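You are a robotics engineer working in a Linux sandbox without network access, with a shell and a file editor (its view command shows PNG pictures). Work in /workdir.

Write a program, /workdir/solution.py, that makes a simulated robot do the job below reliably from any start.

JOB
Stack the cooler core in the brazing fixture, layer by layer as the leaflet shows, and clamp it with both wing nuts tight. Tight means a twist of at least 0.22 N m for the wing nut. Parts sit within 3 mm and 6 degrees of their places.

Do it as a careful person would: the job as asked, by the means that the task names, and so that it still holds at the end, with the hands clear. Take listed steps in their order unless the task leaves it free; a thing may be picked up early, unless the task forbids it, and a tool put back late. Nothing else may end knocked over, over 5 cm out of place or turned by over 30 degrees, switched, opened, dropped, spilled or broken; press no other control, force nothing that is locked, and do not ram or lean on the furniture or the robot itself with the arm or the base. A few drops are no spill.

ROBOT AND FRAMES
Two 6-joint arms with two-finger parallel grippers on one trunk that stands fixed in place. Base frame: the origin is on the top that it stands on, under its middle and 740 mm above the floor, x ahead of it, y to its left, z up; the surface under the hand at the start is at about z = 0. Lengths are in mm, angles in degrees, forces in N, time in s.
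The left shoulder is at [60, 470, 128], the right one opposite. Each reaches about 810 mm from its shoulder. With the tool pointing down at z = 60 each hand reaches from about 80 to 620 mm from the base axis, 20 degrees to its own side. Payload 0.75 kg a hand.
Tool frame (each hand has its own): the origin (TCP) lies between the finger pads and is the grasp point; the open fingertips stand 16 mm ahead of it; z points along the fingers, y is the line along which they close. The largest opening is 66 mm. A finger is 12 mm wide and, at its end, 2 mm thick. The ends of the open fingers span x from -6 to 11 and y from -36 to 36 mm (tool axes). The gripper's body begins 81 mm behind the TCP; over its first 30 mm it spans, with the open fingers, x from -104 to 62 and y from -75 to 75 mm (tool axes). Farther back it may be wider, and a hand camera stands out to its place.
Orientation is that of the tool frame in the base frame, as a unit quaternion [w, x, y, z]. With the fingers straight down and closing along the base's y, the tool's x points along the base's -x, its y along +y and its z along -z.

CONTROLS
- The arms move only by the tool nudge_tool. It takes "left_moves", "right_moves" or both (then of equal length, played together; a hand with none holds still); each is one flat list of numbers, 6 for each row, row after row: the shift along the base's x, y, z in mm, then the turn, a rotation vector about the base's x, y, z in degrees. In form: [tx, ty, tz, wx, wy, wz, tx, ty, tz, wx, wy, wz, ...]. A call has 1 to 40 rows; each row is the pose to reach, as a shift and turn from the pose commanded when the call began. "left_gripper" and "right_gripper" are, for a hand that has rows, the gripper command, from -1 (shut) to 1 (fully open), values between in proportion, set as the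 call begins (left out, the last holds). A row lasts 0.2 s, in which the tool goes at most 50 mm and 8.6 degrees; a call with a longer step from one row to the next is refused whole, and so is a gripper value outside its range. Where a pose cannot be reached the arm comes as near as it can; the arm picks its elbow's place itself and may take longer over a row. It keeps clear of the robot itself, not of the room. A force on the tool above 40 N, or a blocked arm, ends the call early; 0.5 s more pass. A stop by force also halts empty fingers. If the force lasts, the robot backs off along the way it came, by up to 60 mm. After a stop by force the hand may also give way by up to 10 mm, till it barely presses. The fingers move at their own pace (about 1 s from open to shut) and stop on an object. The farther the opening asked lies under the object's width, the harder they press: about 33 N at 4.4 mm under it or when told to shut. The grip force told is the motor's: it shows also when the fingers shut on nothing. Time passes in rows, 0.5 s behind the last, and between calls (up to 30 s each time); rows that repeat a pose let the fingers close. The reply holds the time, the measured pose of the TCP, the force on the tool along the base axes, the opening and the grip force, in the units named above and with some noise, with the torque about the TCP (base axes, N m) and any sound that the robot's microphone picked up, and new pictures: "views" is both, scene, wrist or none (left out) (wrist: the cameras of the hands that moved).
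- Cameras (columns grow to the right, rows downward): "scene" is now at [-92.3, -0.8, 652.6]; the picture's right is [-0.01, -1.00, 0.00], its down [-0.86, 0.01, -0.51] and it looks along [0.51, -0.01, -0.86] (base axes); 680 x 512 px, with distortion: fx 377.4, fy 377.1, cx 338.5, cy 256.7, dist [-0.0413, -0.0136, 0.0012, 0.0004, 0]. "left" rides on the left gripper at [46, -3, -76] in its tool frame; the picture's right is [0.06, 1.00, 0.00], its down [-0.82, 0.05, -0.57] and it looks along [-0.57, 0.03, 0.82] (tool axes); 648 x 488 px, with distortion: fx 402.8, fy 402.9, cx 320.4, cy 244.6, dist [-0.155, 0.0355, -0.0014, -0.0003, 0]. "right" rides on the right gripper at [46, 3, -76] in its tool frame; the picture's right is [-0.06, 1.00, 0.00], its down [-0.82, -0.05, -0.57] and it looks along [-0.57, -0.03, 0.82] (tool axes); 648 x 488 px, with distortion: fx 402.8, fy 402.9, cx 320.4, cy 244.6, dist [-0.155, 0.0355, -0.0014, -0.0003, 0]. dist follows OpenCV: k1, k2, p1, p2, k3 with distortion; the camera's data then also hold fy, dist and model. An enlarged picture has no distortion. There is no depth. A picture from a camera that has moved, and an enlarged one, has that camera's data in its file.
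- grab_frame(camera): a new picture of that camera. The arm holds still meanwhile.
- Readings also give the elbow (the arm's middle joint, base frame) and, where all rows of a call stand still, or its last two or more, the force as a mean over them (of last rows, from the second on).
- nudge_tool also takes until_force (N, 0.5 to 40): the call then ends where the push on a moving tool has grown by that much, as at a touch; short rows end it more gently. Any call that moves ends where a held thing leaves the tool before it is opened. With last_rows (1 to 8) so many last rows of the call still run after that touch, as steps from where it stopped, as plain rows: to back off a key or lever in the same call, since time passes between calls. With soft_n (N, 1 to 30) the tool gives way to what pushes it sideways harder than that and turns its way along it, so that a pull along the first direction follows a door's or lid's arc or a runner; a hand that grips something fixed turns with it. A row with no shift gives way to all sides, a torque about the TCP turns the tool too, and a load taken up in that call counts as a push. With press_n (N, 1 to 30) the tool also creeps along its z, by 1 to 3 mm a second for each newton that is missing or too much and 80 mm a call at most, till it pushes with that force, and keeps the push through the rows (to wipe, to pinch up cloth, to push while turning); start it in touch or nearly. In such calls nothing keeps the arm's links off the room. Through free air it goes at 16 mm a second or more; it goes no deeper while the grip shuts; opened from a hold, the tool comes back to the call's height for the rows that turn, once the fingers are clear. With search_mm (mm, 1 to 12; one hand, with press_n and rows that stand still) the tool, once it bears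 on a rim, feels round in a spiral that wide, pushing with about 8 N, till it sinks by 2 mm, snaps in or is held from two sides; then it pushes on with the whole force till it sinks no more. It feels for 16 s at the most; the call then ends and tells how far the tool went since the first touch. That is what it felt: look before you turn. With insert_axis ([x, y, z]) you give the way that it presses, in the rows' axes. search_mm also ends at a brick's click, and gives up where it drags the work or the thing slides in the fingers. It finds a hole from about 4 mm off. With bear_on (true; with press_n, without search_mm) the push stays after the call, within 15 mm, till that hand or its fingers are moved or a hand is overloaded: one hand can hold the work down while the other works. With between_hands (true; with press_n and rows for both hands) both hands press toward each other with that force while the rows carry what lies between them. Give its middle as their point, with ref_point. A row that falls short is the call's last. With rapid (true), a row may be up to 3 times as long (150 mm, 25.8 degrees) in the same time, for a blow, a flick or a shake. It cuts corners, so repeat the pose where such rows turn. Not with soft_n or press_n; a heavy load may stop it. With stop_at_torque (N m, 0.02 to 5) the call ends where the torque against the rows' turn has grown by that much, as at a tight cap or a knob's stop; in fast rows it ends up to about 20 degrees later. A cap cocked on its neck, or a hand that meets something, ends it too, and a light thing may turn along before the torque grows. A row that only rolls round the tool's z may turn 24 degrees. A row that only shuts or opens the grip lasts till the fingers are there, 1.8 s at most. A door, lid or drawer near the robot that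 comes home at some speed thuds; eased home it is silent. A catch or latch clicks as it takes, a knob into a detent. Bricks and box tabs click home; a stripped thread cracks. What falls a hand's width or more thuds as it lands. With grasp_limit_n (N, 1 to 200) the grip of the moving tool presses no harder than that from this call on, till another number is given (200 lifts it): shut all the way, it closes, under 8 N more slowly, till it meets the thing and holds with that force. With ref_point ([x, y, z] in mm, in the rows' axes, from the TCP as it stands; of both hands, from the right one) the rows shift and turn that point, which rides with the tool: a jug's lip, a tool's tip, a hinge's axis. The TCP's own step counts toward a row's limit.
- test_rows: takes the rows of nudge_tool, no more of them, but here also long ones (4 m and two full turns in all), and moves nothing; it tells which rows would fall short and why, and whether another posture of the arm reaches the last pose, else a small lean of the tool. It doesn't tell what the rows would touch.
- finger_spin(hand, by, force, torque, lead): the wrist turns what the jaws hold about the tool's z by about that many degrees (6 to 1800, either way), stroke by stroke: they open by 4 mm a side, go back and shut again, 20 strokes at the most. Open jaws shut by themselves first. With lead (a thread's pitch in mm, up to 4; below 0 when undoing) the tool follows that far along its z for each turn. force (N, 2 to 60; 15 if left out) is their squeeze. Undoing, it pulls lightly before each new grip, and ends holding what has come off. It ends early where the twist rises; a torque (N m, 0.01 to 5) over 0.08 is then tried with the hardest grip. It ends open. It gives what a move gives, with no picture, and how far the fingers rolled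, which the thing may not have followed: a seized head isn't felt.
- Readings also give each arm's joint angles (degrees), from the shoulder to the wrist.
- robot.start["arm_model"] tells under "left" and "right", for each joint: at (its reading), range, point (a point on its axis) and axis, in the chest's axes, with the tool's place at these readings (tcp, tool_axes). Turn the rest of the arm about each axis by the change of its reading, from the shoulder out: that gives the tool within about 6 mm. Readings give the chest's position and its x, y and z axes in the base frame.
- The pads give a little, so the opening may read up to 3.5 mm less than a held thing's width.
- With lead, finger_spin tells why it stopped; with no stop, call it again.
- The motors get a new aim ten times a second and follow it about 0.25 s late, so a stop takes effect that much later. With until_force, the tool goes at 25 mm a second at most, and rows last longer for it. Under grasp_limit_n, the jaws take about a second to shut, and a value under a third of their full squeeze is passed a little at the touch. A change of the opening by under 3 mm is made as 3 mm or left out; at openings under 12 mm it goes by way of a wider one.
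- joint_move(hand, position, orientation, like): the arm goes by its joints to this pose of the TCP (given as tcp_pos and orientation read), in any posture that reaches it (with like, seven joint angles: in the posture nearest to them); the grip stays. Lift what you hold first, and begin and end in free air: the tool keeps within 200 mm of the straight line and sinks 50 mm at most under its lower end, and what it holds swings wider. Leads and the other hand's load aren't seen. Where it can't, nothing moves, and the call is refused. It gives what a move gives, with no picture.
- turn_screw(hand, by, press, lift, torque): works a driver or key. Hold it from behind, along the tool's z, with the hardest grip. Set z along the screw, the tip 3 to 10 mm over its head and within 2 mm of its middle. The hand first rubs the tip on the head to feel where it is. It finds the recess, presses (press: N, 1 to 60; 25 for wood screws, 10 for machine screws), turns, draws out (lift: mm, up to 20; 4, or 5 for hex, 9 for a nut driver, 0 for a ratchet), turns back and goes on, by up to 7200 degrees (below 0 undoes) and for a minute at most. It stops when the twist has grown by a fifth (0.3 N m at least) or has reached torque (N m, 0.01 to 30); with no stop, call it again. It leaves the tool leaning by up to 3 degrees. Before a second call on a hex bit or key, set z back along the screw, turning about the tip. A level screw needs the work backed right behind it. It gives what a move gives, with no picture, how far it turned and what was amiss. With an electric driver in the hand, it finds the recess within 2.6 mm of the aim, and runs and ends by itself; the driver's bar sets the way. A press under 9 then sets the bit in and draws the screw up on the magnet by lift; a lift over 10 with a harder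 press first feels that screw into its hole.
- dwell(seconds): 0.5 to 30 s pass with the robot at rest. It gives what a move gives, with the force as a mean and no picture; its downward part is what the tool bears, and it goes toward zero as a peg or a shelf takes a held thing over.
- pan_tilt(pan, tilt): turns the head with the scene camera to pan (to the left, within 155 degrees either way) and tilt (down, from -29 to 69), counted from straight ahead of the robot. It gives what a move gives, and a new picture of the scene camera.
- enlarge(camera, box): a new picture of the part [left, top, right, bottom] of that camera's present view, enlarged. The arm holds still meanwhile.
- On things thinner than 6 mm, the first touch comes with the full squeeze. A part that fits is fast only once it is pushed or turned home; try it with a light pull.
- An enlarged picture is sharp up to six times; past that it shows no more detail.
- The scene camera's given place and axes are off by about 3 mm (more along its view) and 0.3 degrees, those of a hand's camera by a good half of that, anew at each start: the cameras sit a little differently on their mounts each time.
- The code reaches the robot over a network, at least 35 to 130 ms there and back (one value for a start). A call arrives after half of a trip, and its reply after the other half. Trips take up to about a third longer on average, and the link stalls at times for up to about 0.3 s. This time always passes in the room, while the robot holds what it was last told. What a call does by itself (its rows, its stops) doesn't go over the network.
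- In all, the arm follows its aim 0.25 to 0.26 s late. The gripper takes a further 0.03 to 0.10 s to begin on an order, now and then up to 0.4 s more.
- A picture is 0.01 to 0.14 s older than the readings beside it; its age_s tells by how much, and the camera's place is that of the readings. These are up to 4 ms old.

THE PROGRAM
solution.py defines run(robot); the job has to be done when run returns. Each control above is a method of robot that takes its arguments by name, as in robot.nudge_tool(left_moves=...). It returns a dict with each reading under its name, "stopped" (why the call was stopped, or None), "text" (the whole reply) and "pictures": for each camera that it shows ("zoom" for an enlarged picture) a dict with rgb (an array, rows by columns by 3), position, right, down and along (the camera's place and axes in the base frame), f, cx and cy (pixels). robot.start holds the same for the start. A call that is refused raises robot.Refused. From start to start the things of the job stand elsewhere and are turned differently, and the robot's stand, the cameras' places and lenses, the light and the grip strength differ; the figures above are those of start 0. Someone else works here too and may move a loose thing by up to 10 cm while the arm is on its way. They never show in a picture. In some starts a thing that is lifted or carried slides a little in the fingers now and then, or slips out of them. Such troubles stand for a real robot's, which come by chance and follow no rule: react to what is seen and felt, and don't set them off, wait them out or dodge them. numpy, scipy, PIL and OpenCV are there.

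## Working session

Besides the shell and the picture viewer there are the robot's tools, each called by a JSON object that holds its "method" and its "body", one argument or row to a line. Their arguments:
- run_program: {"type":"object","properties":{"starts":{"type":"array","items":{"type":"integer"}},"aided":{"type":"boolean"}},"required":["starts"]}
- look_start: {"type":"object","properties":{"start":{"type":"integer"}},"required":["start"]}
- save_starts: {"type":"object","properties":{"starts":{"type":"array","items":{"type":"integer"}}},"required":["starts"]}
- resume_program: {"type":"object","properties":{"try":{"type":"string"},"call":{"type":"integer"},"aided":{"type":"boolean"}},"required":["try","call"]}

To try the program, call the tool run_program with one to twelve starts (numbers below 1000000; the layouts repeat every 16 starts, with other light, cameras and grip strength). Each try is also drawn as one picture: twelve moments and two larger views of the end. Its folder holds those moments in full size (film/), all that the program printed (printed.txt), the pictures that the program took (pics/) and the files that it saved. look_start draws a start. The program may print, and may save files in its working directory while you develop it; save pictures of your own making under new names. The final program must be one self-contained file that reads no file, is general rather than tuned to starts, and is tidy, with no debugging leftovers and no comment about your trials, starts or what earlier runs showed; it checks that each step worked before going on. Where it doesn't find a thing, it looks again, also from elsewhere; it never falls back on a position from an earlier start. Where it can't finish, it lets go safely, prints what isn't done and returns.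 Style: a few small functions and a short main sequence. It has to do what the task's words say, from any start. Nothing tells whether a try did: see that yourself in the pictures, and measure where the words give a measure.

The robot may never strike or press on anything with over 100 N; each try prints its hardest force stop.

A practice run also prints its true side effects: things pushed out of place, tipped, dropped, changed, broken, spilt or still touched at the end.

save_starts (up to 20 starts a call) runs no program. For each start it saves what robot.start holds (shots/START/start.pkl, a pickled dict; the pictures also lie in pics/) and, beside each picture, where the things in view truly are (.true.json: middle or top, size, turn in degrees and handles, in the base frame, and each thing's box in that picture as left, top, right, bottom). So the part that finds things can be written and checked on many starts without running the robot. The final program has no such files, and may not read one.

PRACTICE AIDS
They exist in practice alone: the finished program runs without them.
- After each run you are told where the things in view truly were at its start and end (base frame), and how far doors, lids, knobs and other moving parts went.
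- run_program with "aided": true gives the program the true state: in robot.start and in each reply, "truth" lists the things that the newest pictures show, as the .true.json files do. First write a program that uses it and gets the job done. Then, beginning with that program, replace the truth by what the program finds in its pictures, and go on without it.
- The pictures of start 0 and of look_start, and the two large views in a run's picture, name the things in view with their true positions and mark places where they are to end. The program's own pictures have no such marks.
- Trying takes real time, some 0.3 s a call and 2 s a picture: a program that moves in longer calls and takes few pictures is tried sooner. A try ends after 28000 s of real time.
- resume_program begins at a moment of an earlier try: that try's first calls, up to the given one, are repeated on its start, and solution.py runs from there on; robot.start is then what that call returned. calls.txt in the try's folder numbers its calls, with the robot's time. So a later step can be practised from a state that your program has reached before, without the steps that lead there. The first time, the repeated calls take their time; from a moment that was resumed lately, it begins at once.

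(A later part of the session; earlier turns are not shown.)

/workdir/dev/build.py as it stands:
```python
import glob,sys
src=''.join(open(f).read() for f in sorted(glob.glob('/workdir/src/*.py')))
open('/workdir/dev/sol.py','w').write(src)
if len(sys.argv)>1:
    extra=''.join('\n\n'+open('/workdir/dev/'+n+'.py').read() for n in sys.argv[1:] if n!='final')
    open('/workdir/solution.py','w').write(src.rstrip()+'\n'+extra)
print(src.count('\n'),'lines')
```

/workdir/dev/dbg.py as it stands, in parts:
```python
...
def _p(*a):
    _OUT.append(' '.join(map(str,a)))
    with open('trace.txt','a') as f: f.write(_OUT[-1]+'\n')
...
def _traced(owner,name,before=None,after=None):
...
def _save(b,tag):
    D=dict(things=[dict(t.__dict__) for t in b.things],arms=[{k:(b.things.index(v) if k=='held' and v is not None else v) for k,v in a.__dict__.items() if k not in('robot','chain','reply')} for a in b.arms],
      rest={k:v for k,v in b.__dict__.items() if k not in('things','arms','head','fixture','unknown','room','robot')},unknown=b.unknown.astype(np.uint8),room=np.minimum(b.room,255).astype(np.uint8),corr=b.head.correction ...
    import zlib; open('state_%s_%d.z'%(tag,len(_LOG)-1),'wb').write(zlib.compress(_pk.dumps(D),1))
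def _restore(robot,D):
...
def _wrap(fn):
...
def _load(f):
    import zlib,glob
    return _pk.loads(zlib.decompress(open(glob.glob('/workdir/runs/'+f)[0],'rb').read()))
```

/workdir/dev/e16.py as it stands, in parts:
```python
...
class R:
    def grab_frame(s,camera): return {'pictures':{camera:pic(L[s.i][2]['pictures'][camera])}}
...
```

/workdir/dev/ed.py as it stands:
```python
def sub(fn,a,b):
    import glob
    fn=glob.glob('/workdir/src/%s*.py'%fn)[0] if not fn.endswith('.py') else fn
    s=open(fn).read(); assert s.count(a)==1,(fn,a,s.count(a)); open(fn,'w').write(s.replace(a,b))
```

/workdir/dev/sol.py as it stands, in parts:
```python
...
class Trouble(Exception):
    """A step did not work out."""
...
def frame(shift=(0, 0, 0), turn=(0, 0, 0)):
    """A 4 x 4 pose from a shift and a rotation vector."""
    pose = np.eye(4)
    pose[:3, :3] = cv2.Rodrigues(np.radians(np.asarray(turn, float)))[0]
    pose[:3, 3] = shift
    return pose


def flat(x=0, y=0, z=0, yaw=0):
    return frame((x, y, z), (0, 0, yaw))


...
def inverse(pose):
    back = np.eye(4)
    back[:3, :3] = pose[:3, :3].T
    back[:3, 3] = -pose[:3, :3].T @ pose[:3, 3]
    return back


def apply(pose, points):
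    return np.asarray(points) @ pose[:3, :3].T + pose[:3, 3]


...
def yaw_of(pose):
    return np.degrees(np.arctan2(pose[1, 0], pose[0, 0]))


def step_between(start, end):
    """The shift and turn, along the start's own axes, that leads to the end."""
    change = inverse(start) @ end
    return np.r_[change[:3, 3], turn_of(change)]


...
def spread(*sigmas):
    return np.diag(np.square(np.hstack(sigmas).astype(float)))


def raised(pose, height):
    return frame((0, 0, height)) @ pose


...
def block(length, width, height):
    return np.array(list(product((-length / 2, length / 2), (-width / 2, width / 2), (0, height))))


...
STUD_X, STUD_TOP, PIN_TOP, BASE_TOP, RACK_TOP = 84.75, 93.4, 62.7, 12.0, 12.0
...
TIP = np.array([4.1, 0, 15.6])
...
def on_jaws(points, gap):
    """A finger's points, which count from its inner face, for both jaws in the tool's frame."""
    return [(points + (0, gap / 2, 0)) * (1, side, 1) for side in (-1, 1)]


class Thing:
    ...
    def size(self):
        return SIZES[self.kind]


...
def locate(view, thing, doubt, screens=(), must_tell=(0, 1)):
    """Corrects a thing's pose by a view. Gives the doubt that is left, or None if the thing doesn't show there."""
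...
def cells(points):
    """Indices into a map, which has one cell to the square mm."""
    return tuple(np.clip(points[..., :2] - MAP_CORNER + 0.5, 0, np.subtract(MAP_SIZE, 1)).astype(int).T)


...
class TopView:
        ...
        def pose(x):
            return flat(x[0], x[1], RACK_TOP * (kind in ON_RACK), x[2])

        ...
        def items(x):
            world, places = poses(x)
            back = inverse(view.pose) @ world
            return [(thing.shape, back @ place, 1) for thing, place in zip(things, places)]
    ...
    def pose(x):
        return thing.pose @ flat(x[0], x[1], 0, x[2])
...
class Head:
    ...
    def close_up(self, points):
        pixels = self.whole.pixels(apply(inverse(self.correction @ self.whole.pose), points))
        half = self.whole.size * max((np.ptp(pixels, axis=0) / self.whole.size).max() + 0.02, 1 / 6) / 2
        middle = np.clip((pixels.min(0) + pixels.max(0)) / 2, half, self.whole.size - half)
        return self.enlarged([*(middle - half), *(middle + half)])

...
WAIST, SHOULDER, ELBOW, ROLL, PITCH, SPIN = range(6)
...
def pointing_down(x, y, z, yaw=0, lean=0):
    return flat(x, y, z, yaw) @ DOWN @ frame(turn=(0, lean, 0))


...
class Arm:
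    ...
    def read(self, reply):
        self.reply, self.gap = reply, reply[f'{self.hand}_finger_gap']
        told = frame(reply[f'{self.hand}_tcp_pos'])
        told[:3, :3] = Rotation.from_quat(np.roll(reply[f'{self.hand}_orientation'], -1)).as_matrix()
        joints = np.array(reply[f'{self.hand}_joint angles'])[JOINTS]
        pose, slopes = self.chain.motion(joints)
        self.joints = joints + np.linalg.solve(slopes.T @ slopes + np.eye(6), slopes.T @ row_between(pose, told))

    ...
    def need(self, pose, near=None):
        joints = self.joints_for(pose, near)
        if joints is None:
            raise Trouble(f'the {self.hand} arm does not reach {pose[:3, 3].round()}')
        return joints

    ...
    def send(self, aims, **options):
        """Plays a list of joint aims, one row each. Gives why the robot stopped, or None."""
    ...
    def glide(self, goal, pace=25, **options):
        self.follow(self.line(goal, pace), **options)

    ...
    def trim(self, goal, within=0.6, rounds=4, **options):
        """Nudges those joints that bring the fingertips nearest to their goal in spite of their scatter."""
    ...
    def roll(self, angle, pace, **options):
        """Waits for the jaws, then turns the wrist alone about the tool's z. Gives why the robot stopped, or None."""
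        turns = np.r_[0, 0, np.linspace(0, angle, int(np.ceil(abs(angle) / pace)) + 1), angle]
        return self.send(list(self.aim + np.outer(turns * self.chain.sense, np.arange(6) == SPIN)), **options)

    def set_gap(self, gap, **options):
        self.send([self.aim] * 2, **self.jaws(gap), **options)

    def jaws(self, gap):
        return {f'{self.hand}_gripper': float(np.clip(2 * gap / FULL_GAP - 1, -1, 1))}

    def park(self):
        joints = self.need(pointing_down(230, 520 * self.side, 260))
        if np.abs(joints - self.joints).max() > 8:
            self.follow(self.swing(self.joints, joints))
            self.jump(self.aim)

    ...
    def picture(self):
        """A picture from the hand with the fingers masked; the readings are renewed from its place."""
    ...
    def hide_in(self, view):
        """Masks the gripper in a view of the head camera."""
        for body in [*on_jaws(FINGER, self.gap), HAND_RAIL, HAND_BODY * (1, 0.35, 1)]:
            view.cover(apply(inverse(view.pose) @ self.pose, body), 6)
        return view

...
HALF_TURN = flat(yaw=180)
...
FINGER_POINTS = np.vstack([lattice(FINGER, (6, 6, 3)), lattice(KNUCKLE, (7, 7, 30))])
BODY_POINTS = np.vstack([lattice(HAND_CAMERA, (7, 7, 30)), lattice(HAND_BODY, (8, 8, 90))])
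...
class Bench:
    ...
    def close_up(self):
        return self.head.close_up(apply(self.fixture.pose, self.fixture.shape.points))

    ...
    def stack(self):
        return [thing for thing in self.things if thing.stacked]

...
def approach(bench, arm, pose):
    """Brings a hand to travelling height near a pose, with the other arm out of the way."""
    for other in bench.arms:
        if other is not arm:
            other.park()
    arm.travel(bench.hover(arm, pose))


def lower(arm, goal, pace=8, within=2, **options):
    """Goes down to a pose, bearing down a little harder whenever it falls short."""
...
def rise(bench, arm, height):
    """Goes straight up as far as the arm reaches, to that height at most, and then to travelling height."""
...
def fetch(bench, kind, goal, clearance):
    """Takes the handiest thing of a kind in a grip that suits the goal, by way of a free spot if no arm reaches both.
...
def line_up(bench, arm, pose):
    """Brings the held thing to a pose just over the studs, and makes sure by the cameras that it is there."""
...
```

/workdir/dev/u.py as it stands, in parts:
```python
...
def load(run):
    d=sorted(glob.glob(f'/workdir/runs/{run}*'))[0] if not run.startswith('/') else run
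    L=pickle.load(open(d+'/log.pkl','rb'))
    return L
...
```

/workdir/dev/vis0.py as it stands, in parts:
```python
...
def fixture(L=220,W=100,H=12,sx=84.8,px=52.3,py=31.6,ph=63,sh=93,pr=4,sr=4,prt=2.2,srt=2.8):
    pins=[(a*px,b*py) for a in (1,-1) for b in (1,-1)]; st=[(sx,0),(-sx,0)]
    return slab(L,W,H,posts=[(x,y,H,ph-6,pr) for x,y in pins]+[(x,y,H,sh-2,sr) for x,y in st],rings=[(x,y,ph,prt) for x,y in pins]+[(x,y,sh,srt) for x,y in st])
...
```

{"method": "resume_program", "body": {
  "try": "018_start7",
  "call": 628
}}

```text
start 7: the program ran to its end; ended at 1538 s after 59 calls; force stops 0; side effects: bp nut0 is still touched; picture: runs/022_start7/film.png
truly, at the start (base frame, mm): thick side plate middle [436.0, -130.0, 15.0], turned -83.0 degrees; short bar middle [284.0, -291.0, 5.0], turned 142.0 degrees; short bar middle [323.0, -364.0, 5.0], turned -121.0 degrees; wide fin middle [322.0, 294.0, 5.0], turned -98.0 degrees; thin parting sheet middle [352.0, -139.0, 13.0], turned -83.0 degrees; long bar middle [529.0, 326.0, 5.0], turned 120.0 degrees; long bar middle [446.0, 318.0, 5.0], turned 92.0 degrees; narrow fin middle [400.0, 296.0, 5.0], turned -88.0 degrees; thin parting sheet middle [268.0, -149.0, 13.0], turned -83.0 degrees; short bar middle [429.0, -2.0, 5.0], turned 88.0 degrees; short bar middle [547.0, 211.0, 5.0], turned 2.0 degrees; wide fin middle [160.0, 264.0, 5.0], turned -3.0 degrees; thick side plate middle [183.0, -159.0, 15.0], turned -83.0 degrees; graphite block middle [377.0, 108.0, 5.0], turned -103.0 degrees; pressure bar middle [487.0, 91.0, 5.0], turned -89.0 degrees; wing nut middle [559.0, -355.0, 10.0], turned 47.0 degrees
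truly, at the end (base frame, mm): thick side plate middle [260.0, 70.0, 14.0], turned 90.0 degrees; short bar middle [260.0, 146.0, 44.0], turned -90.0 degrees; wide fin middle [260.0, 69.0, 45.0], turned 90.0 degrees; thin parting sheet middle [260.0, 70.0, 39.0], turned 90.0 degrees; long bar middle [237.0, 71.0, 33.0], turned -90.0 degrees; narrow fin middle [260.0, 70.0, 33.0], turned 91.0 degrees; thin parting sheet middle [260.0, 69.0, 27.0], turned 90.0 degrees; short bar middle [260.0, 145.0, 22.0], turned 90.0 degrees; wide fin middle [260.0, 69.0, 22.0], turned 90.0 degrees; thick side plate middle [259.0, 69.0, 52.0], turned 90.0 degrees; graphite block middle [259.0, 71.0, 60.0], turned 90.0 degrees; pressure bar middle [259.0, 70.0, 69.0], turned 90.0 degrees; wing nut middle [260.0, 155.0, 84.0], turned 173.0 degrees; wing nut middle [559.0, -306.0, 10.0], turned -170.0 degrees; brazing fixture middle [260.0, 70.0, 47.0], turned -90.0 degrees; sheet rest middle [310.0, -144.0, 6.0], turned -83.0 degrees
down [  0.8  -0.6 -12.1] yaw -0 spinlag -0.27 F [-2.0, 3.2, 0.4] Tz -0.03 36.7 
fwd [ -0.9  -0.6 -12.7] yaw -179 spinlag 0.53 F [0.3, 1.0, 0.1] Tz 0.05 36.5 
low [  0.2  -0.2 -19.8] yaw -90 spinlag 0.14 F [1.2, 0.3, 0.5] Tz 0.03 53.6 
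   nut [ 0.2  0.  82.2] yaw 2
fwd 0 [  0.    0.5 -19.6] yaw 128 spinlag 70.30 F [-0.9, 2.3, -3.1] Tz 0.08 20.0 
   nut [ 0.   0.  79.9] yaw -0
fwd 1 [  0.1  -0.6 -18.8] yaw 128 spinlag 70.08 F [3.1, -2.3, 2.3] Tz 0.03 20.2 
   nut [-0.   0.  79.3] yaw -180
fwd 2 [ -0.5  -0.  -18.6] yaw 128 spinlag 70.41 F [-0.4, 2.6, -0.4] Tz 0.08 19.6 
   nut [ 0.   0.  78.7] yaw 0
fwd 3 [  0.   -0.7 -18.5] yaw 128 spinlag 70.28 F [1.5, -0.6, 0.3] Tz 0.07 20.0 
   nut [-0.   0.  78.1] yaw -180
fwd 4 [ -0.5  -0.9 -18.3] yaw 128 spinlag 70.46 F [2.2, -0.4, 2.2] Tz 0.11 20.2 
   nut [ 0.   0.  77.5] yaw 0
fwd 5 [ -0.7  -0.2 -18. ] yaw 128 spinlag 70.68 F [0.0, 1.7, -0.4] Tz 0.06 20.2 
   nut [-0.   0.  76.9] yaw -180
fwd 6 [ -0.7  -0.8 -17.9] yaw 128 spinlag 70.29 F [2.6, -1.1, 1.2] Tz 0.06 20.2 
   nut [ 0.   0.  76.3] yaw 0
fwd 7 [ -0.3  -0.3 -17.8] yaw 128 spinlag 70.26 F [-0.6, 2.5, -1.4] Tz 0.07 19.3 
   nut [-0.   0.  75.7] yaw -180
fwd 8 [  0.    0.2 -18.1] yaw 128 spinlag 69.99 F [-1.4, 3.0, -1.7] Tz -0.02 19.8 
   nut [-0.   0.  75.1] yaw 0
fwd 9 [ -0.5  -0.2 -17.8] yaw 128 spinlag 70.18 F [-1.3, 2.0, 0.3] Tz 0.0 20.0 
   nut [ 0.   0.  74.5] yaw -180
fwd 10 [ -0.4   0.2 -17.9] yaw 128 spinlag 70.46 F [-0.2, 3.0, -1.5] Tz 0.06 20.3 
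   nut [ 0.   0.  73.9] yaw 0
fwd 11 [ -0.2   1.2 -18.3] yaw 129 spinlag 70.67 F [1.5, 1.1, 4.5] Tz 0.22 20.9 
   nut [ 0.   0.  73.3] yaw 180
fwd 12 [ -1.   -1.7 -17.7] yaw -53 spinlag 0.00 F [1.6, -0.2, -0.2] Tz 0.01 21.2 stopped in row 15 (left hand): the torque grew by the amount asked; the commanded pose is now the measured one
calls 60 real 208 s
```

```bash
cd /workdir/dev; tail -2 ../runs/022_start7/calls.txt; grep fit ../runs/022_start7/trace.txt | cut -c1-120
cat > x7.py <<'E'
def _exp(robot):
    bench=_restore(robot,_load('022_start7/state_end_*.z'))
    for a in bench.arms: a.read(robot.start)
    arm=bench.arms[0]; entry=bench.entry; h=arm.hand
    def show(t):
        n=inverse(entry)@arm.pose@arm.grip
        print(t,n[:3,3],'yaw %.1f'%yaw_of(n),'spinlag %.2f'%(arm.joints-arm.aim)[5],'F',arm.reply[h+'_wrist_force'],'Tz',arm.reply[h+'_torque'][2],arm.gap,arm.reply['stopped'] or '')
    def pic(): bench.head.close_up(apply(entry,block(40,40,40)))
    for k in range(20):
        s=arm.roll(4,2); show(k)
        if arm.reply[h+'_torque'][2]>.75 or s: break
    pic(); arm.picture()
    _save(bench,'turned')
run=_wrap(_exp)
E
python3 build.py dbg x7
```

```text
686 1537.8 s enlarge
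687 1538.0 s grab_frame
  fit 1 @8 look/hand wing nut q 0.78/132 s 0.74 x [0.2 0.  1.8 0.  0.  1.6]
  fit 2 @11 look/hand wing nut q 0.41/147 s 0.36 x [ 0.1 -0.2  2.   0.   0.   9.8]
  fit 3 @14 look/hand wing nut q 0.44/150 s 0.40 x [-0.2 -0.   2.  -0.   0.  15.6]
  fit 4 @17 look/hand wing nut q 0.43/149 s 0.42 x [ 0.2  0.   1.8  0.  -0.  17.2]
  fit 5 @20 look/hand wing nut q 0.36/146 s 0.34 x [-0.2  0.   1.7  0.  -0.   3.5]
  fit 6 @23 look/hand wing nut q 0.37/142 s 0.33 x [ 0.4 -0.   1.   0.   0.  10.1]
  fit 7 @26 look/hand wing nut q 0.33/143 s 0.30 x [-0.3  0.   1.1 -0.   0.  10.3]
  fit 8 @29 look/hand wing nut q 0.36/143 s 0.31 x [ 0.1 -0.1  1.6 -0.   0.   9. ]
  fit 9 @32 look/hand wing nut q 0.29/140 s 0.25 x [-0.1  0.1  0.2  0.  -0.   8.9]
  fit 10 @38 look/hand wing nut q 0.33/141 s 0.26 x [ 0.1 -0.1  1.1  0.   0.   9.9]
  fit 11 @44 look/hand wing nut q 0.27/141 s 0.23 x [-0.   0.2  0.8  0.  -0.   2.5]
  fit 12 @50 look/hand wing nut q 0.29/139 s 0.23 x [ 0.3 -0.2  1.   0.   0.   6.6]
  fit 13 @56 look/hand wing nut q 0.30/139 s 0.25 x [-0.2  0.3  0.6  0.   0.   4.7]
1329 lines
```

{"method": "resume_program", "body": {
  "try": "022_start7",
  "call": 687
}}

```text
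start 7: the program ran to its end; ended at 1575 s after 22 calls; force stops 0; side effects: bp nut0 is still touched; picture: runs/023_start7/film.png
truly, at the start (base frame, mm): thick side plate middle [436.0, -130.0, 15.0], turned -83.0 degrees; short bar middle [284.0, -291.0, 5.0], turned 142.0 degrees; short bar middle [323.0, -364.0, 5.0], turned -121.0 degrees; wide fin middle [322.0, 294.0, 5.0], turned -98.0 degrees; thin parting sheet middle [352.0, -139.0, 13.0], turned -83.0 degrees; long bar middle [529.0, 326.0, 5.0], turned 120.0 degrees; long bar middle [446.0, 318.0, 5.0], turned 92.0 degrees; narrow fin middle [400.0, 296.0, 5.0], turned -88.0 degrees; thin parting sheet middle [268.0, -149.0, 13.0], turned -83.0 degrees; short bar middle [429.0, -2.0, 5.0], turned 88.0 degrees; short bar middle [547.0, 211.0, 5.0], turned 2.0 degrees; wide fin middle [160.0, 264.0, 5.0], turned -3.0 degrees; thick side plate middle [183.0, -159.0, 15.0], turned -83.0 degrees; graphite block middle [377.0, 108.0, 5.0], turned -103.0 degrees; pressure bar middle [487.0, 91.0, 5.0], turned -89.0 degrees; wing nut middle [559.0, -355.0, 10.0], turned 47.0 degrees
truly, at the end (base frame, mm): thick side plate middle [260.0, 69.0, 14.0], turned 90.0 degrees; short bar middle [260.0, 145.0, 44.0], turned -90.0 degrees; short bar middle [262.0, -6.0, 45.0], turned 90.0 degrees; wide fin middle [260.0, 68.0, 44.0], turned 90.0 degrees; thin parting sheet middle [260.0, 70.0, 39.0], turned 90.0 degrees; long bar middle [237.0, 71.0, 33.0], turned -90.0 degrees; long bar middle [282.0, 70.0, 33.0], turned -89.0 degrees; narrow fin middle [260.0, 70.0, 33.0], turned 91.0 degrees; thin parting sheet middle [260.0, 69.0, 27.0], turned 90.0 degrees; short bar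 middle [260.0, 145.0, 21.0], turned 90.0 degrees; wide fin middle [260.0, 69.0, 22.0], turned 90.0 degrees; thick side plate middle [260.0, 69.0, 52.0], turned 90.0 degrees; graphite block middle [260.0, 70.0, 59.0], turned 91.0 degrees; pressure bar middle [260.0, 70.0, 69.0], turned 90.0 degrees; wing nut middle [260.0, 154.0, 84.0], turned 102.0 degrees; wing nut middle [559.0, -306.0, 10.0], turned -170.0 degrees
0 [ -1.3  -1.6 -17.6] yaw -56.2 spinlag 0.53 F [-1.5, 0.6, -0.3] Tz 0.21 21.2 
1 [ -1.5  -1.7 -17.7] yaw -59.8 spinlag 0.89 F [0.9, -1.6, 3.5] Tz 0.27 21.4 
2 [ -1.5  -1.6 -17.7] yaw -64.0 spinlag 0.58 F [-0.4, 0.5, 0.5] Tz 0.24 21.4 
3 [ -1.5  -1.5 -17.8] yaw -67.9 spinlag 0.53 F [-0.2, 0.2, -0.2] Tz 0.27 21.4 
4 [ -1.6  -1.5 -17.8] yaw -71.4 spinlag 1.07 F [-0.7, 2.4, 0.0] Tz 0.3 21.4 
5 [ -1.6  -1.4 -17.7] yaw -75.5 spinlag 0.91 F [-0.1, 1.5, 0.1] Tz 0.33 21.6 
6 [ -1.8  -1.3 -17.7] yaw -79.8 spinlag 0.49 F [-2.3, 3.2, -0.3] Tz 0.25 21.8 
7 [ -1.8  -1.2 -17.7] yaw -83.2 spinlag 1.11 F [-0.6, 2.2, 2.2] Tz 0.35 21.8 
8 [ -1.7  -1.1 -17.9] yaw -87.6 spinlag 0.51 F [-2.4, 4.0, 0.4] Tz 0.3 21.8 
9 [ -1.8  -1.  -17.9] yaw -91.2 spinlag 0.92 F [-0.8, 2.2, 2.0] Tz 0.35 21.8 
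10 [ -1.8  -0.9 -17.9] yaw -95.1 spinlag 0.99 F [-0.2, 2.2, 1.3] Tz 0.35 21.8 
11 [ -1.8  -0.8 -17.9] yaw -99.0 spinlag 0.95 F [-0.4, 2.2, 0.3] Tz 0.37 22.0 
12 [ -1.9  -0.7 -17.9] yaw -102.9 spinlag 0.99 F [-0.1, 2.2, 0.0] Tz 0.36 22.0 
13 [ -1.8  -0.6 -17.9] yaw -107.4 spinlag 0.38 F [-2.3, 2.6, -0.1] Tz 0.35 22.0 
14 [ -1.7  -0.5 -17.7] yaw -110.8 spinlag 0.94 F [-3.6, 3.0, -0.1] Tz 0.41 22.0 
15 [ -1.7  -0.4 -17.7] yaw -115.0 spinlag 0.67 F [-1.4, 1.2, -0.1] Tz 0.43 22.0 
16 [ -1.8  -0.3 -17.6] yaw -119.0 spinlag 0.57 F [-1.0, 2.4, 0.0] Tz 0.45 22.0 
17 [ -1.7  -0.1 -17.6] yaw -123.1 spinlag 0.45 F [-4.0, 4.8, 0.3] Tz 0.43 22.0 
18 [ -1.7  -0.1 -17.6] yaw -126.2 spinlag 1.42 F [-2.3, 5.4, 0.7] Tz 0.59 22.0 
19 [ -1.7  -0.1 -17.6] yaw -127.2 spinlag 4.32 F [-2.3, 2.0, 0.5] Tz 1.42 22.1 
calls 23 real 55 s
```

```bash
cd /workdir/dev; cat ../runs/023_start7/trace.txt | cut -c1-200; tail -1 ../runs/023_start7/calls.txt
cat > x7.py <<'E'
def _exp(robot):
    bench=_restore(robot,_load('023_start7/state_end_*.z'))
    for a in bench.arms: a.read(robot.start)
    arm=bench.arms[0]; entry=bench.entry; h=arm.hand
    def show(t):
        n=inverse(entry)@arm.pose@arm.grip
        print(t,n[:3,3],'yaw %.1f'%yaw_of(n),'spinlag %.2f'%(arm.joints-arm.aim)[5],'F',arm.reply[h+'_wrist_force'],'Tz',arm.reply[h+'_torque'][2],arm.gap,arm.reply[h+'_grasp_force'],arm.reply['stopped'] or '')
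    print(arm.joints,arm.aim)
    arm.roll(-10,3); show('back')
    arm.roll(-35,10,**arm.jaws(54)); show('open')
    r=robot.grab_frame(camera='left')
    print([t for t in r['truth'] if 'nut' in str(t)] if isinstance(r['truth'],list) else {k:[t for t in v if 'nut' in str(t)] for k,v in r['truth'].items()})
    bench.head.close_up(apply(entry,block(40,40,40)))
run=_wrap(_exp)
E
python3 build.py dbg x7
```

```text
709 1574.9 s grab_frame
1329 linescat: ../runs/023_start7/trace.txt: No such file or directory
```

{"method": "resume_program", "body": {
  "try": "023_start7",
  "call": 709,
  "aided": true
}}

```text
start 7: the program ran to its end; ended at 1580 s after 4 calls; force stops 0; side effects: none; picture: runs/024_start7/film.png
truly, at the start (base frame, mm): thick side plate middle [436.0, -130.0, 15.0], turned -83.0 degrees; short bar middle [284.0, -291.0, 5.0], turned 142.0 degrees; short bar middle [323.0, -364.0, 5.0], turned -121.0 degrees; wide fin middle [322.0, 294.0, 5.0], turned -98.0 degrees; thin parting sheet middle [352.0, -139.0, 13.0], turned -83.0 degrees; long bar middle [529.0, 326.0, 5.0], turned 120.0 degrees; long bar middle [446.0, 318.0, 5.0], turned 92.0 degrees; narrow fin middle [400.0, 296.0, 5.0], turned -88.0 degrees; thin parting sheet middle [268.0, -149.0, 13.0], turned -83.0 degrees; short bar middle [429.0, -2.0, 5.0], turned 88.0 degrees; short bar middle [547.0, 211.0, 5.0], turned 2.0 degrees; wide fin middle [160.0, 264.0, 5.0], turned -3.0 degrees; thick side plate middle [183.0, -159.0, 15.0], turned -83.0 degrees; graphite block middle [377.0, 108.0, 5.0], turned -103.0 degrees; pressure bar middle [487.0, 91.0, 5.0], turned -89.0 degrees; wing nut middle [559.0, -355.0, 10.0], turned 47.0 degrees
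truly, at the end (base frame, mm): thick side plate middle [260.0, 69.0, 14.0], turned 90.0 degrees; short bar middle [260.0, 145.0, 44.0], turned -90.0 degrees; wide fin middle [260.0, 68.0, 44.0], turned 90.0 degrees; thin parting sheet middle [260.0, 70.0, 39.0], turned 90.0 degrees; long bar middle [237.0, 71.0, 33.0], turned -90.0 degrees; long bar middle [282.0, 70.0, 33.0], turned -89.0 degrees; thin parting sheet middle [260.0, 69.0, 27.0], turned 90.0 degrees; short bar middle [260.0, 145.0, 21.0], turned 90.0 degrees; wide fin middle [260.0, 69.0, 22.0], turned 90.0 degrees; thick side plate middle [260.0, 69.0, 52.0], turned 90.0 degrees; graphite block middle [260.0, 70.0, 59.0], turned 91.0 degrees; pressure bar middle [260.0, 70.0, 69.0], turned 90.0 degrees; wing nut middle [260.0, 154.0, 84.0], turned 102.0 degrees; wing nut middle [559.0, -306.0, 10.0], turned -170.0 degrees; brazing fixture middle [260.0, 70.0, 47.0], turned -90.0 degrees; sheet rest middle [310.0, -144.0, 6.0], turned -83.0 degrees
[ 56.9   7.4 107.1   3.5  64.8 -71.9] [ 57.6   7.3 107.3   2.2  64.  -76.1]
back [ -1.7  -0.8 -17.5] yaw -123.1 spinlag -1.42 F [0.0, 0.8, -0.2] Tz 0.07 20.5 4.3 
open [ -1.   -2.1 -17.7] yaw -88.3 spinlag -1.11 F [2.4, -1.5, 0.1] Tz -0.04 54.5 0.0 
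[{'name': 'wing nut', 'centre': [260.0, 154.0, 84.0], 'size': [40.0, 17.0, 20.0], 'yaw': 102.0, 'tilt': 0, 'foot_top_z': [74.0, 94.0]}, {'name': 'wing nut', 'centre': [559.0, -306.0, 10.0], 'size': [40.0, 17.0, 20.0], 'yaw': -170.0, 'tilt': 0, 'foot_top_z': [0.0, 20.0]}]
calls 5 real 7 s
```

```bash
cd /workdir/dev; cat > e17.py <<'E'
from d import *
import glob,os
for d in sorted(glob.glob('/workdir/runs/0*')):
    if not os.path.exists(d+'/log.pkl'): continue
    L=load(os.path.basename(d))
    out=[]
    for h in('left','right'):
        v=[r[h+'_torque'][2] for n,k,r,_ in L if n=='nudge_tool' and h+'_moves' in k and h+'_torque' in r and abs(r[h+'_orientation'][0])<.1 and abs(r[h+'_orientation'][3])<.1]
        if len(v)>8: out.append('%s n%d sd %.3f p95 %.2f'%(h,len(v),np.std(v),np.percentile(np.abs(v),95)))
    if out: print(os.path.basename(d),out)
E
python3 e17.py
```

```text
003_start0 ['left n117 sd 0.024 p95 0.05', 'right n14 sd 0.027 p95 0.05']
006_start0 ['left n13 sd 0.026 p95 0.05']
007_start0 ['left n27 sd 0.021 p95 0.04']
008_start16 ['left n46 sd 0.029 p95 0.05', 'right n45 sd 0.028 p95 0.05']
008_start21 ['left n45 sd 0.024 p95 0.05', 'right n45 sd 0.028 p95 0.05']
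009_start3 ['left n17 sd 0.028 p95 0.05']
010_start3 ['left n63 sd 0.019 p95 0.04', 'right n71 sd 0.025 p95 0.04']
010_start4 ['left n60 sd 0.020 p95 0.04', 'right n80 sd 0.022 p95 0.04']
011_start0 ['left n12 sd 0.023 p95 0.03', 'right n62 sd 0.026 p95 0.05']
011_start7 ['left n10 sd 0.021 p95 0.04', 'right n47 sd 0.026 p95 0.05']
012_start0 ['left n12 sd 0.016 p95 0.02', 'right n34 sd 0.028 p95 0.05']
012_start7 ['left n11 sd 0.028 p95 0.05', 'right n51 sd 0.026 p95 0.06']
013_start7 ['right n12 sd 0.021 p95 0.04']
014_start7 ['right n42 sd 0.026 p95 0.04']
015_start7 ['left n9 sd 0.027 p95 0.04']
016_start0 ['left n12 sd 0.026 p95 0.04', 'right n30 sd 0.021 p95 0.03']
016_start7 ['left n245 sd 0.025 p95 0.05', 'right n148 sd 0.024 p95 0.05']
017_start7 ['right n15 sd 0.024 p95 0.05']
018_start7 ['left n11 sd 0.022 p95 0.04', 'right n23 sd 0.023 p95 0.05']
020_start7 ['left n10 sd 0.044 p95 0.11']
021_start7 ['left n17 sd 0.039 p95 0.08']
022_start7 ['left n44 sd 0.054 p95 0.12']
023_start7 ['left n20 sd 0.249 p95 0.63']
```

```bash
cd /workdir/dev; python3 - <<'E'
from ed import sub
sub('50','''    def roll(self, angle, pace, **options):
        """Waits for the jaws, then turns the wrist alone about the tool's z. Gives why the robot stopped, or None."""
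        turns = np.r_[0, 0, np.linspace(0, angle, int(np.ceil(abs(angle) / pace)) + 1), angle]
        return self.send(list(self.aim + np.outer(turns * self.chain.sense, np.arange(6) == SPIN)), **options)
''','''    @property
    def spin(self):
        """The last joint's angle, counted the way that a nut is screwed on."""
        return self.joints[SPIN] * self.chain.sense

    def spin_to(self, spin, pace, **options):
        """Waits for the jaws, then turns the last joint alone. Gives why the robot stopped, or None."""
        angle = spin - self.spin
        turns = np.r_[0, 0, np.linspace(0, angle, int(np.ceil(abs(angle) / pace)) + 1), angle]
        return self.send(list(self.aim + np.outer(turns * self.chain.sense, np.arange(6) == SPIN)), **options)
''')
sub('60','''        hand = np.vstack([*on_jaws(FINGER_POINTS, hold.opening), BODY_POINTS])
        way = [apply(high, hand) + share * (hover - high)[:3, 3] for share in np.linspace(0, 1, 6)]
        points = np.vstack([apply(pose, hand), *way])
        known, unknown = ((ground[cells(points)] > np.maximum(points[:, 2] - 3, 0)).sum()
                          for ground in (heights, self.unknown))
        straight = max(0, 45 - min(joints[ELBOW] for joints in postures[:2])) / 15
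        return straight ** 2 + 30 * (known > 0) + known + 4 * (unknown > 0) + unknown / 50
''','''        hand = np.vstack([BODY_POINTS, *on_jaws(FINGER_POINTS, hold.opening)])
        way = [apply(high, hand) + share * (hover - high)[:3, 3] for share in np.linspace(0, 1, 6)]
        points = np.array([apply(pose, hand), *way])
        known, unknown = (ground[cells(points)].T > np.maximum(points[..., 2] - 3, 0)
                          for ground in (heights, self.unknown))
        if known[:, :len(BODY_POINTS)].any():
            return np.inf
        straight = max(0, 45 - min(joints[ELBOW] for joints in postures[:2])) / 15
        return straight ** 2 + 30 * known.any() + known.sum() + 4 * unknown.any() + unknown.sum() / 50
''')
sub('70','''    doubt = locate(view, thing, spread(2, 1 + 1.5 * (thing.kind == 'narrow fin'), 1.5, 0.7, 2, 0.7), must_tell=[0])
''','''    doubt = locate(view, thing, spread(3, 1, 2, 0.7, 3, 0.7), must_tell=[int(thing.size[0] > 100)])
''')
sub('70','''    thing.pose, thing.stacked = bench.fixture.pose @ flat(x, y, level), True
    locate(arm.hide_in(bench.close_up()), thing, spread(2, 2, 1, 1, 1, 1.5), bench.stack() + [bench.fixture])
''','''    thing.pose, thing.stacked = bench.fixture.pose @ flat(x, y, level), True
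    locate(arm.hide_in(bench.close_up()), thing, spread(2, 2, 1, 1, 1, 1.5), bench.stack() + [bench.fixture])
''')
E
cat > ../src/80_nuts.py <<'E'


# ---------------------------------------------------------------- the wing nuts

THREAD_TOP, TIGHT = 81.0, 0.38  # mm, N m
STROKE_END, STROKE, WING_LEAD = 150, 215, 45  # a finger's edge meets a wing this far past the middle between the two
CLEAR_GAP, DRIVING_GAP = 54, 19.5


def start_nut(bench, x):
    """Lets a wing nut down over a stud's plain tip and turns it into the thread. Gives the arm and the nut."""
    arm, entry = fetch(bench, 'wing nut', bench.fixture.pose @ flat(x, 0, THREAD_TOP, 90), 20)
    if arm.need(entry @ inverse(arm.grip))[SPIN] * arm.chain.sense > 12:
        entry = entry @ HALF_TURN
    line_up(bench, arm, raised(entry, STUD_TOP + 5 - THREAD_TOP))
    lower(arm, raised(entry, -1) @ inverse(arm.grip), 3, 3)
    arm.spin_to(min(arm.spin + 180, 165), 15)
    nut, arm.held = arm.held, None
    nut.pose, nut.stacked = flat(*entry[:2, 3], THREAD_TOP, yaw_of(arm.pose @ arm.grip)), True
    arm.set_gap(CLEAR_GAP)
    return arm, nut


def between_wings(arm, nut, level):
    """The pose with the open fingers midway between a nut's wings, and room in the wrist for a stroke."""
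    pose = pointing_down(*nut.pose[:2, 3], level + 5 + TIP[2], yaw_of(nut.pose) + 90)
    spin = arm.need(pose)[SPIN] * arm.chain.sense
    start = (spin - (STROKE_END - STROKE - 20)) % 180 + STROKE_END - STROKE - 20
    return pose @ flat(yaw=start - spin), start


def tighten(arm, nut, level, snug=False):
    """Drives a nut's wings with the fingers' edges, stroke by stroke, and slowly once it is snug, till it is tight."""
    for _ in range(20):
        pose, start = between_wings(arm, nut, level)
        arm.spin_to(start, 22, **arm.jaws(CLEAR_GAP))
        arm.trim(pose, 1.2, push=0)
        if not snug:
            snug = bool(arm.spin_to(STROKE_END, 14, stop_at_torque=0.12, **arm.jaws(DRIVING_GAP)))
        tight = False
        while snug and not tight and arm.spin < STROKE_END + 10:
            stopped = arm.spin_to(arm.spin + 8, 2, stop_at_torque=0.25, **arm.jaws(DRIVING_GAP))
            tight = 'torque' in (stopped or '') or arm.reply[f'{arm.hand}_torque'][2] > TIGHT
        nut.pose = flat(*nut.pose[:3, 3], yaw_of(arm.pose) + 90 + WING_LEAD)
        if tight:
            arm.spin_to(arm.spin - WING_LEAD, 10, **arm.jaws(CLEAR_GAP))
            return
    raise Trouble('a wing nut does not get tight')
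E
cat > x8.py <<'E'
def _st(r,arm,spin,pace,**k): _p('  spin %.0f/%.0f Tz %.2f gap %.1f'%(arm.spin,spin,arm.reply[arm.hand+'_torque'][2],arm.gap),arm.pose[:3,3],arm.reply[arm.hand+'_wrist_force'],'@%d'%(len(_LOG)-1))
_traced(Arm,'spin_to',None,_st)
def _exp(robot):
    bench=_restore(robot,_load('016_start7/state_end_*.z'))
    for a in bench.arms: a.read(robot.start)
    level=74.5; done=[]
    for x in (STUD_X,-STUD_X):
        arm,nut=start_nut(bench,x)
        arm.glide(frame((0,0,level+5+TIP[2]-arm.pose[2,3]))@arm.pose,push=0)
        tighten(arm,nut,level)
        nut.pose[2,3]=level
        locate(arm.picture(),nut,spread(1,1,2,.3,.3,10)); print(step_between(bench.fixture.pose,nut.pose))
        rise(bench,arm,STUD_TOP+25); done.append((arm,nut))
    _save(bench,'both')
    for arm,nut in done:
        pose,_=between_wings(arm,nut,level)
        approach(bench,arm,raised(pose,20)); lower(arm,raised(pose,20),25,6,**arm.jaws(CLEAR_GAP)); lower(arm,pose)
        tighten(arm,nut,level,True)
        locate(arm.picture(),nut,spread(1,1,2,.3,.3,10)); print(step_between(bench.fixture.pose,nut.pose))
        rise(bench,arm,STUD_TOP+25)
    for arm in bench.arms: arm.park()
run=_wrap(_exp)
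E
python3 build.py dbg x8
```

```text
1385 lines
```

{"method": "resume_program", "body": {
  "try": "016_start7",
  "call": 586
}}

```text
start 7: the program ran to its end; ended at 1903 s after 259 calls; force stops 0; side effects: none; picture: runs/025_start7/film.png
truly, at the start (base frame, mm): thick side plate middle [436.0, -130.0, 15.0], turned -83.0 degrees; short bar middle [284.0, -291.0, 5.0], turned 142.0 degrees; short bar middle [323.0, -364.0, 5.0], turned -121.0 degrees; wide fin middle [322.0, 294.0, 5.0], turned -98.0 degrees; thin parting sheet middle [352.0, -139.0, 13.0], turned -83.0 degrees; long bar middle [529.0, 326.0, 5.0], turned 120.0 degrees; long bar middle [446.0, 318.0, 5.0], turned 92.0 degrees; narrow fin middle [400.0, 296.0, 5.0], turned -88.0 degrees; thin parting sheet middle [268.0, -149.0, 13.0], turned -83.0 degrees; short bar middle [429.0, -2.0, 5.0], turned 88.0 degrees; short bar middle [547.0, 211.0, 5.0], turned 2.0 degrees; wide fin middle [160.0, 264.0, 5.0], turned -3.0 degrees; thick side plate middle [183.0, -159.0, 15.0], turned -83.0 degrees; graphite block middle [377.0, 108.0, 5.0], turned -103.0 degrees; pressure bar middle [487.0, 91.0, 5.0], turned -89.0 degrees; wing nut middle [559.0, -355.0, 10.0], turned 47.0 degrees
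truly, at the end (base frame, mm): thick side plate middle [261.0, 70.0, 14.0], turned 90.0 degrees; short bar middle [261.0, 145.0, 44.0], turned -90.0 degrees; wide fin middle [261.0, 69.0, 44.0], turned 90.0 degrees; thin parting sheet middle [261.0, 70.0, 39.0], turned 90.0 degrees; long bar middle [238.0, 71.0, 33.0], turned -90.0 degrees; narrow fin middle [261.0, 70.0, 33.0], turned 91.0 degrees; thin parting sheet middle [261.0, 69.0, 27.0], turned 90.0 degrees; short bar middle [261.0, 145.0, 21.0], turned 90.0 degrees; wide fin middle [261.0, 69.0, 21.0], turned 90.0 degrees; thick side plate middle [260.0, 69.0, 52.0], turned 90.0 degrees; graphite block middle [260.0, 70.0, 59.0], turned 90.0 degrees; pressure bar middle [260.0, 70.0, 69.0], turned 90.0 degrees; wing nut middle [260.0, -15.0, 84.0], turned -62.0 degrees; wing nut middle [261.0, 155.0, 84.0], turned 113.0 degrees; short threaded boss middle [245.0, 540.0, 12.0], turned 0.0 degrees; star knob middle [320.0, 540.0, 14.0], turned 0.0 degrees
[ 85.1   0.   75.    0.    0.  124.7]
[-84.9   0.9  75.4  -0.   -0.  -67.6]
[ 85.3   0.2  75.1   0.    0.  116.9]
[-85.    0.8  75.2  -0.   -0.  -67.6]
calls 260 real 456 s
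```

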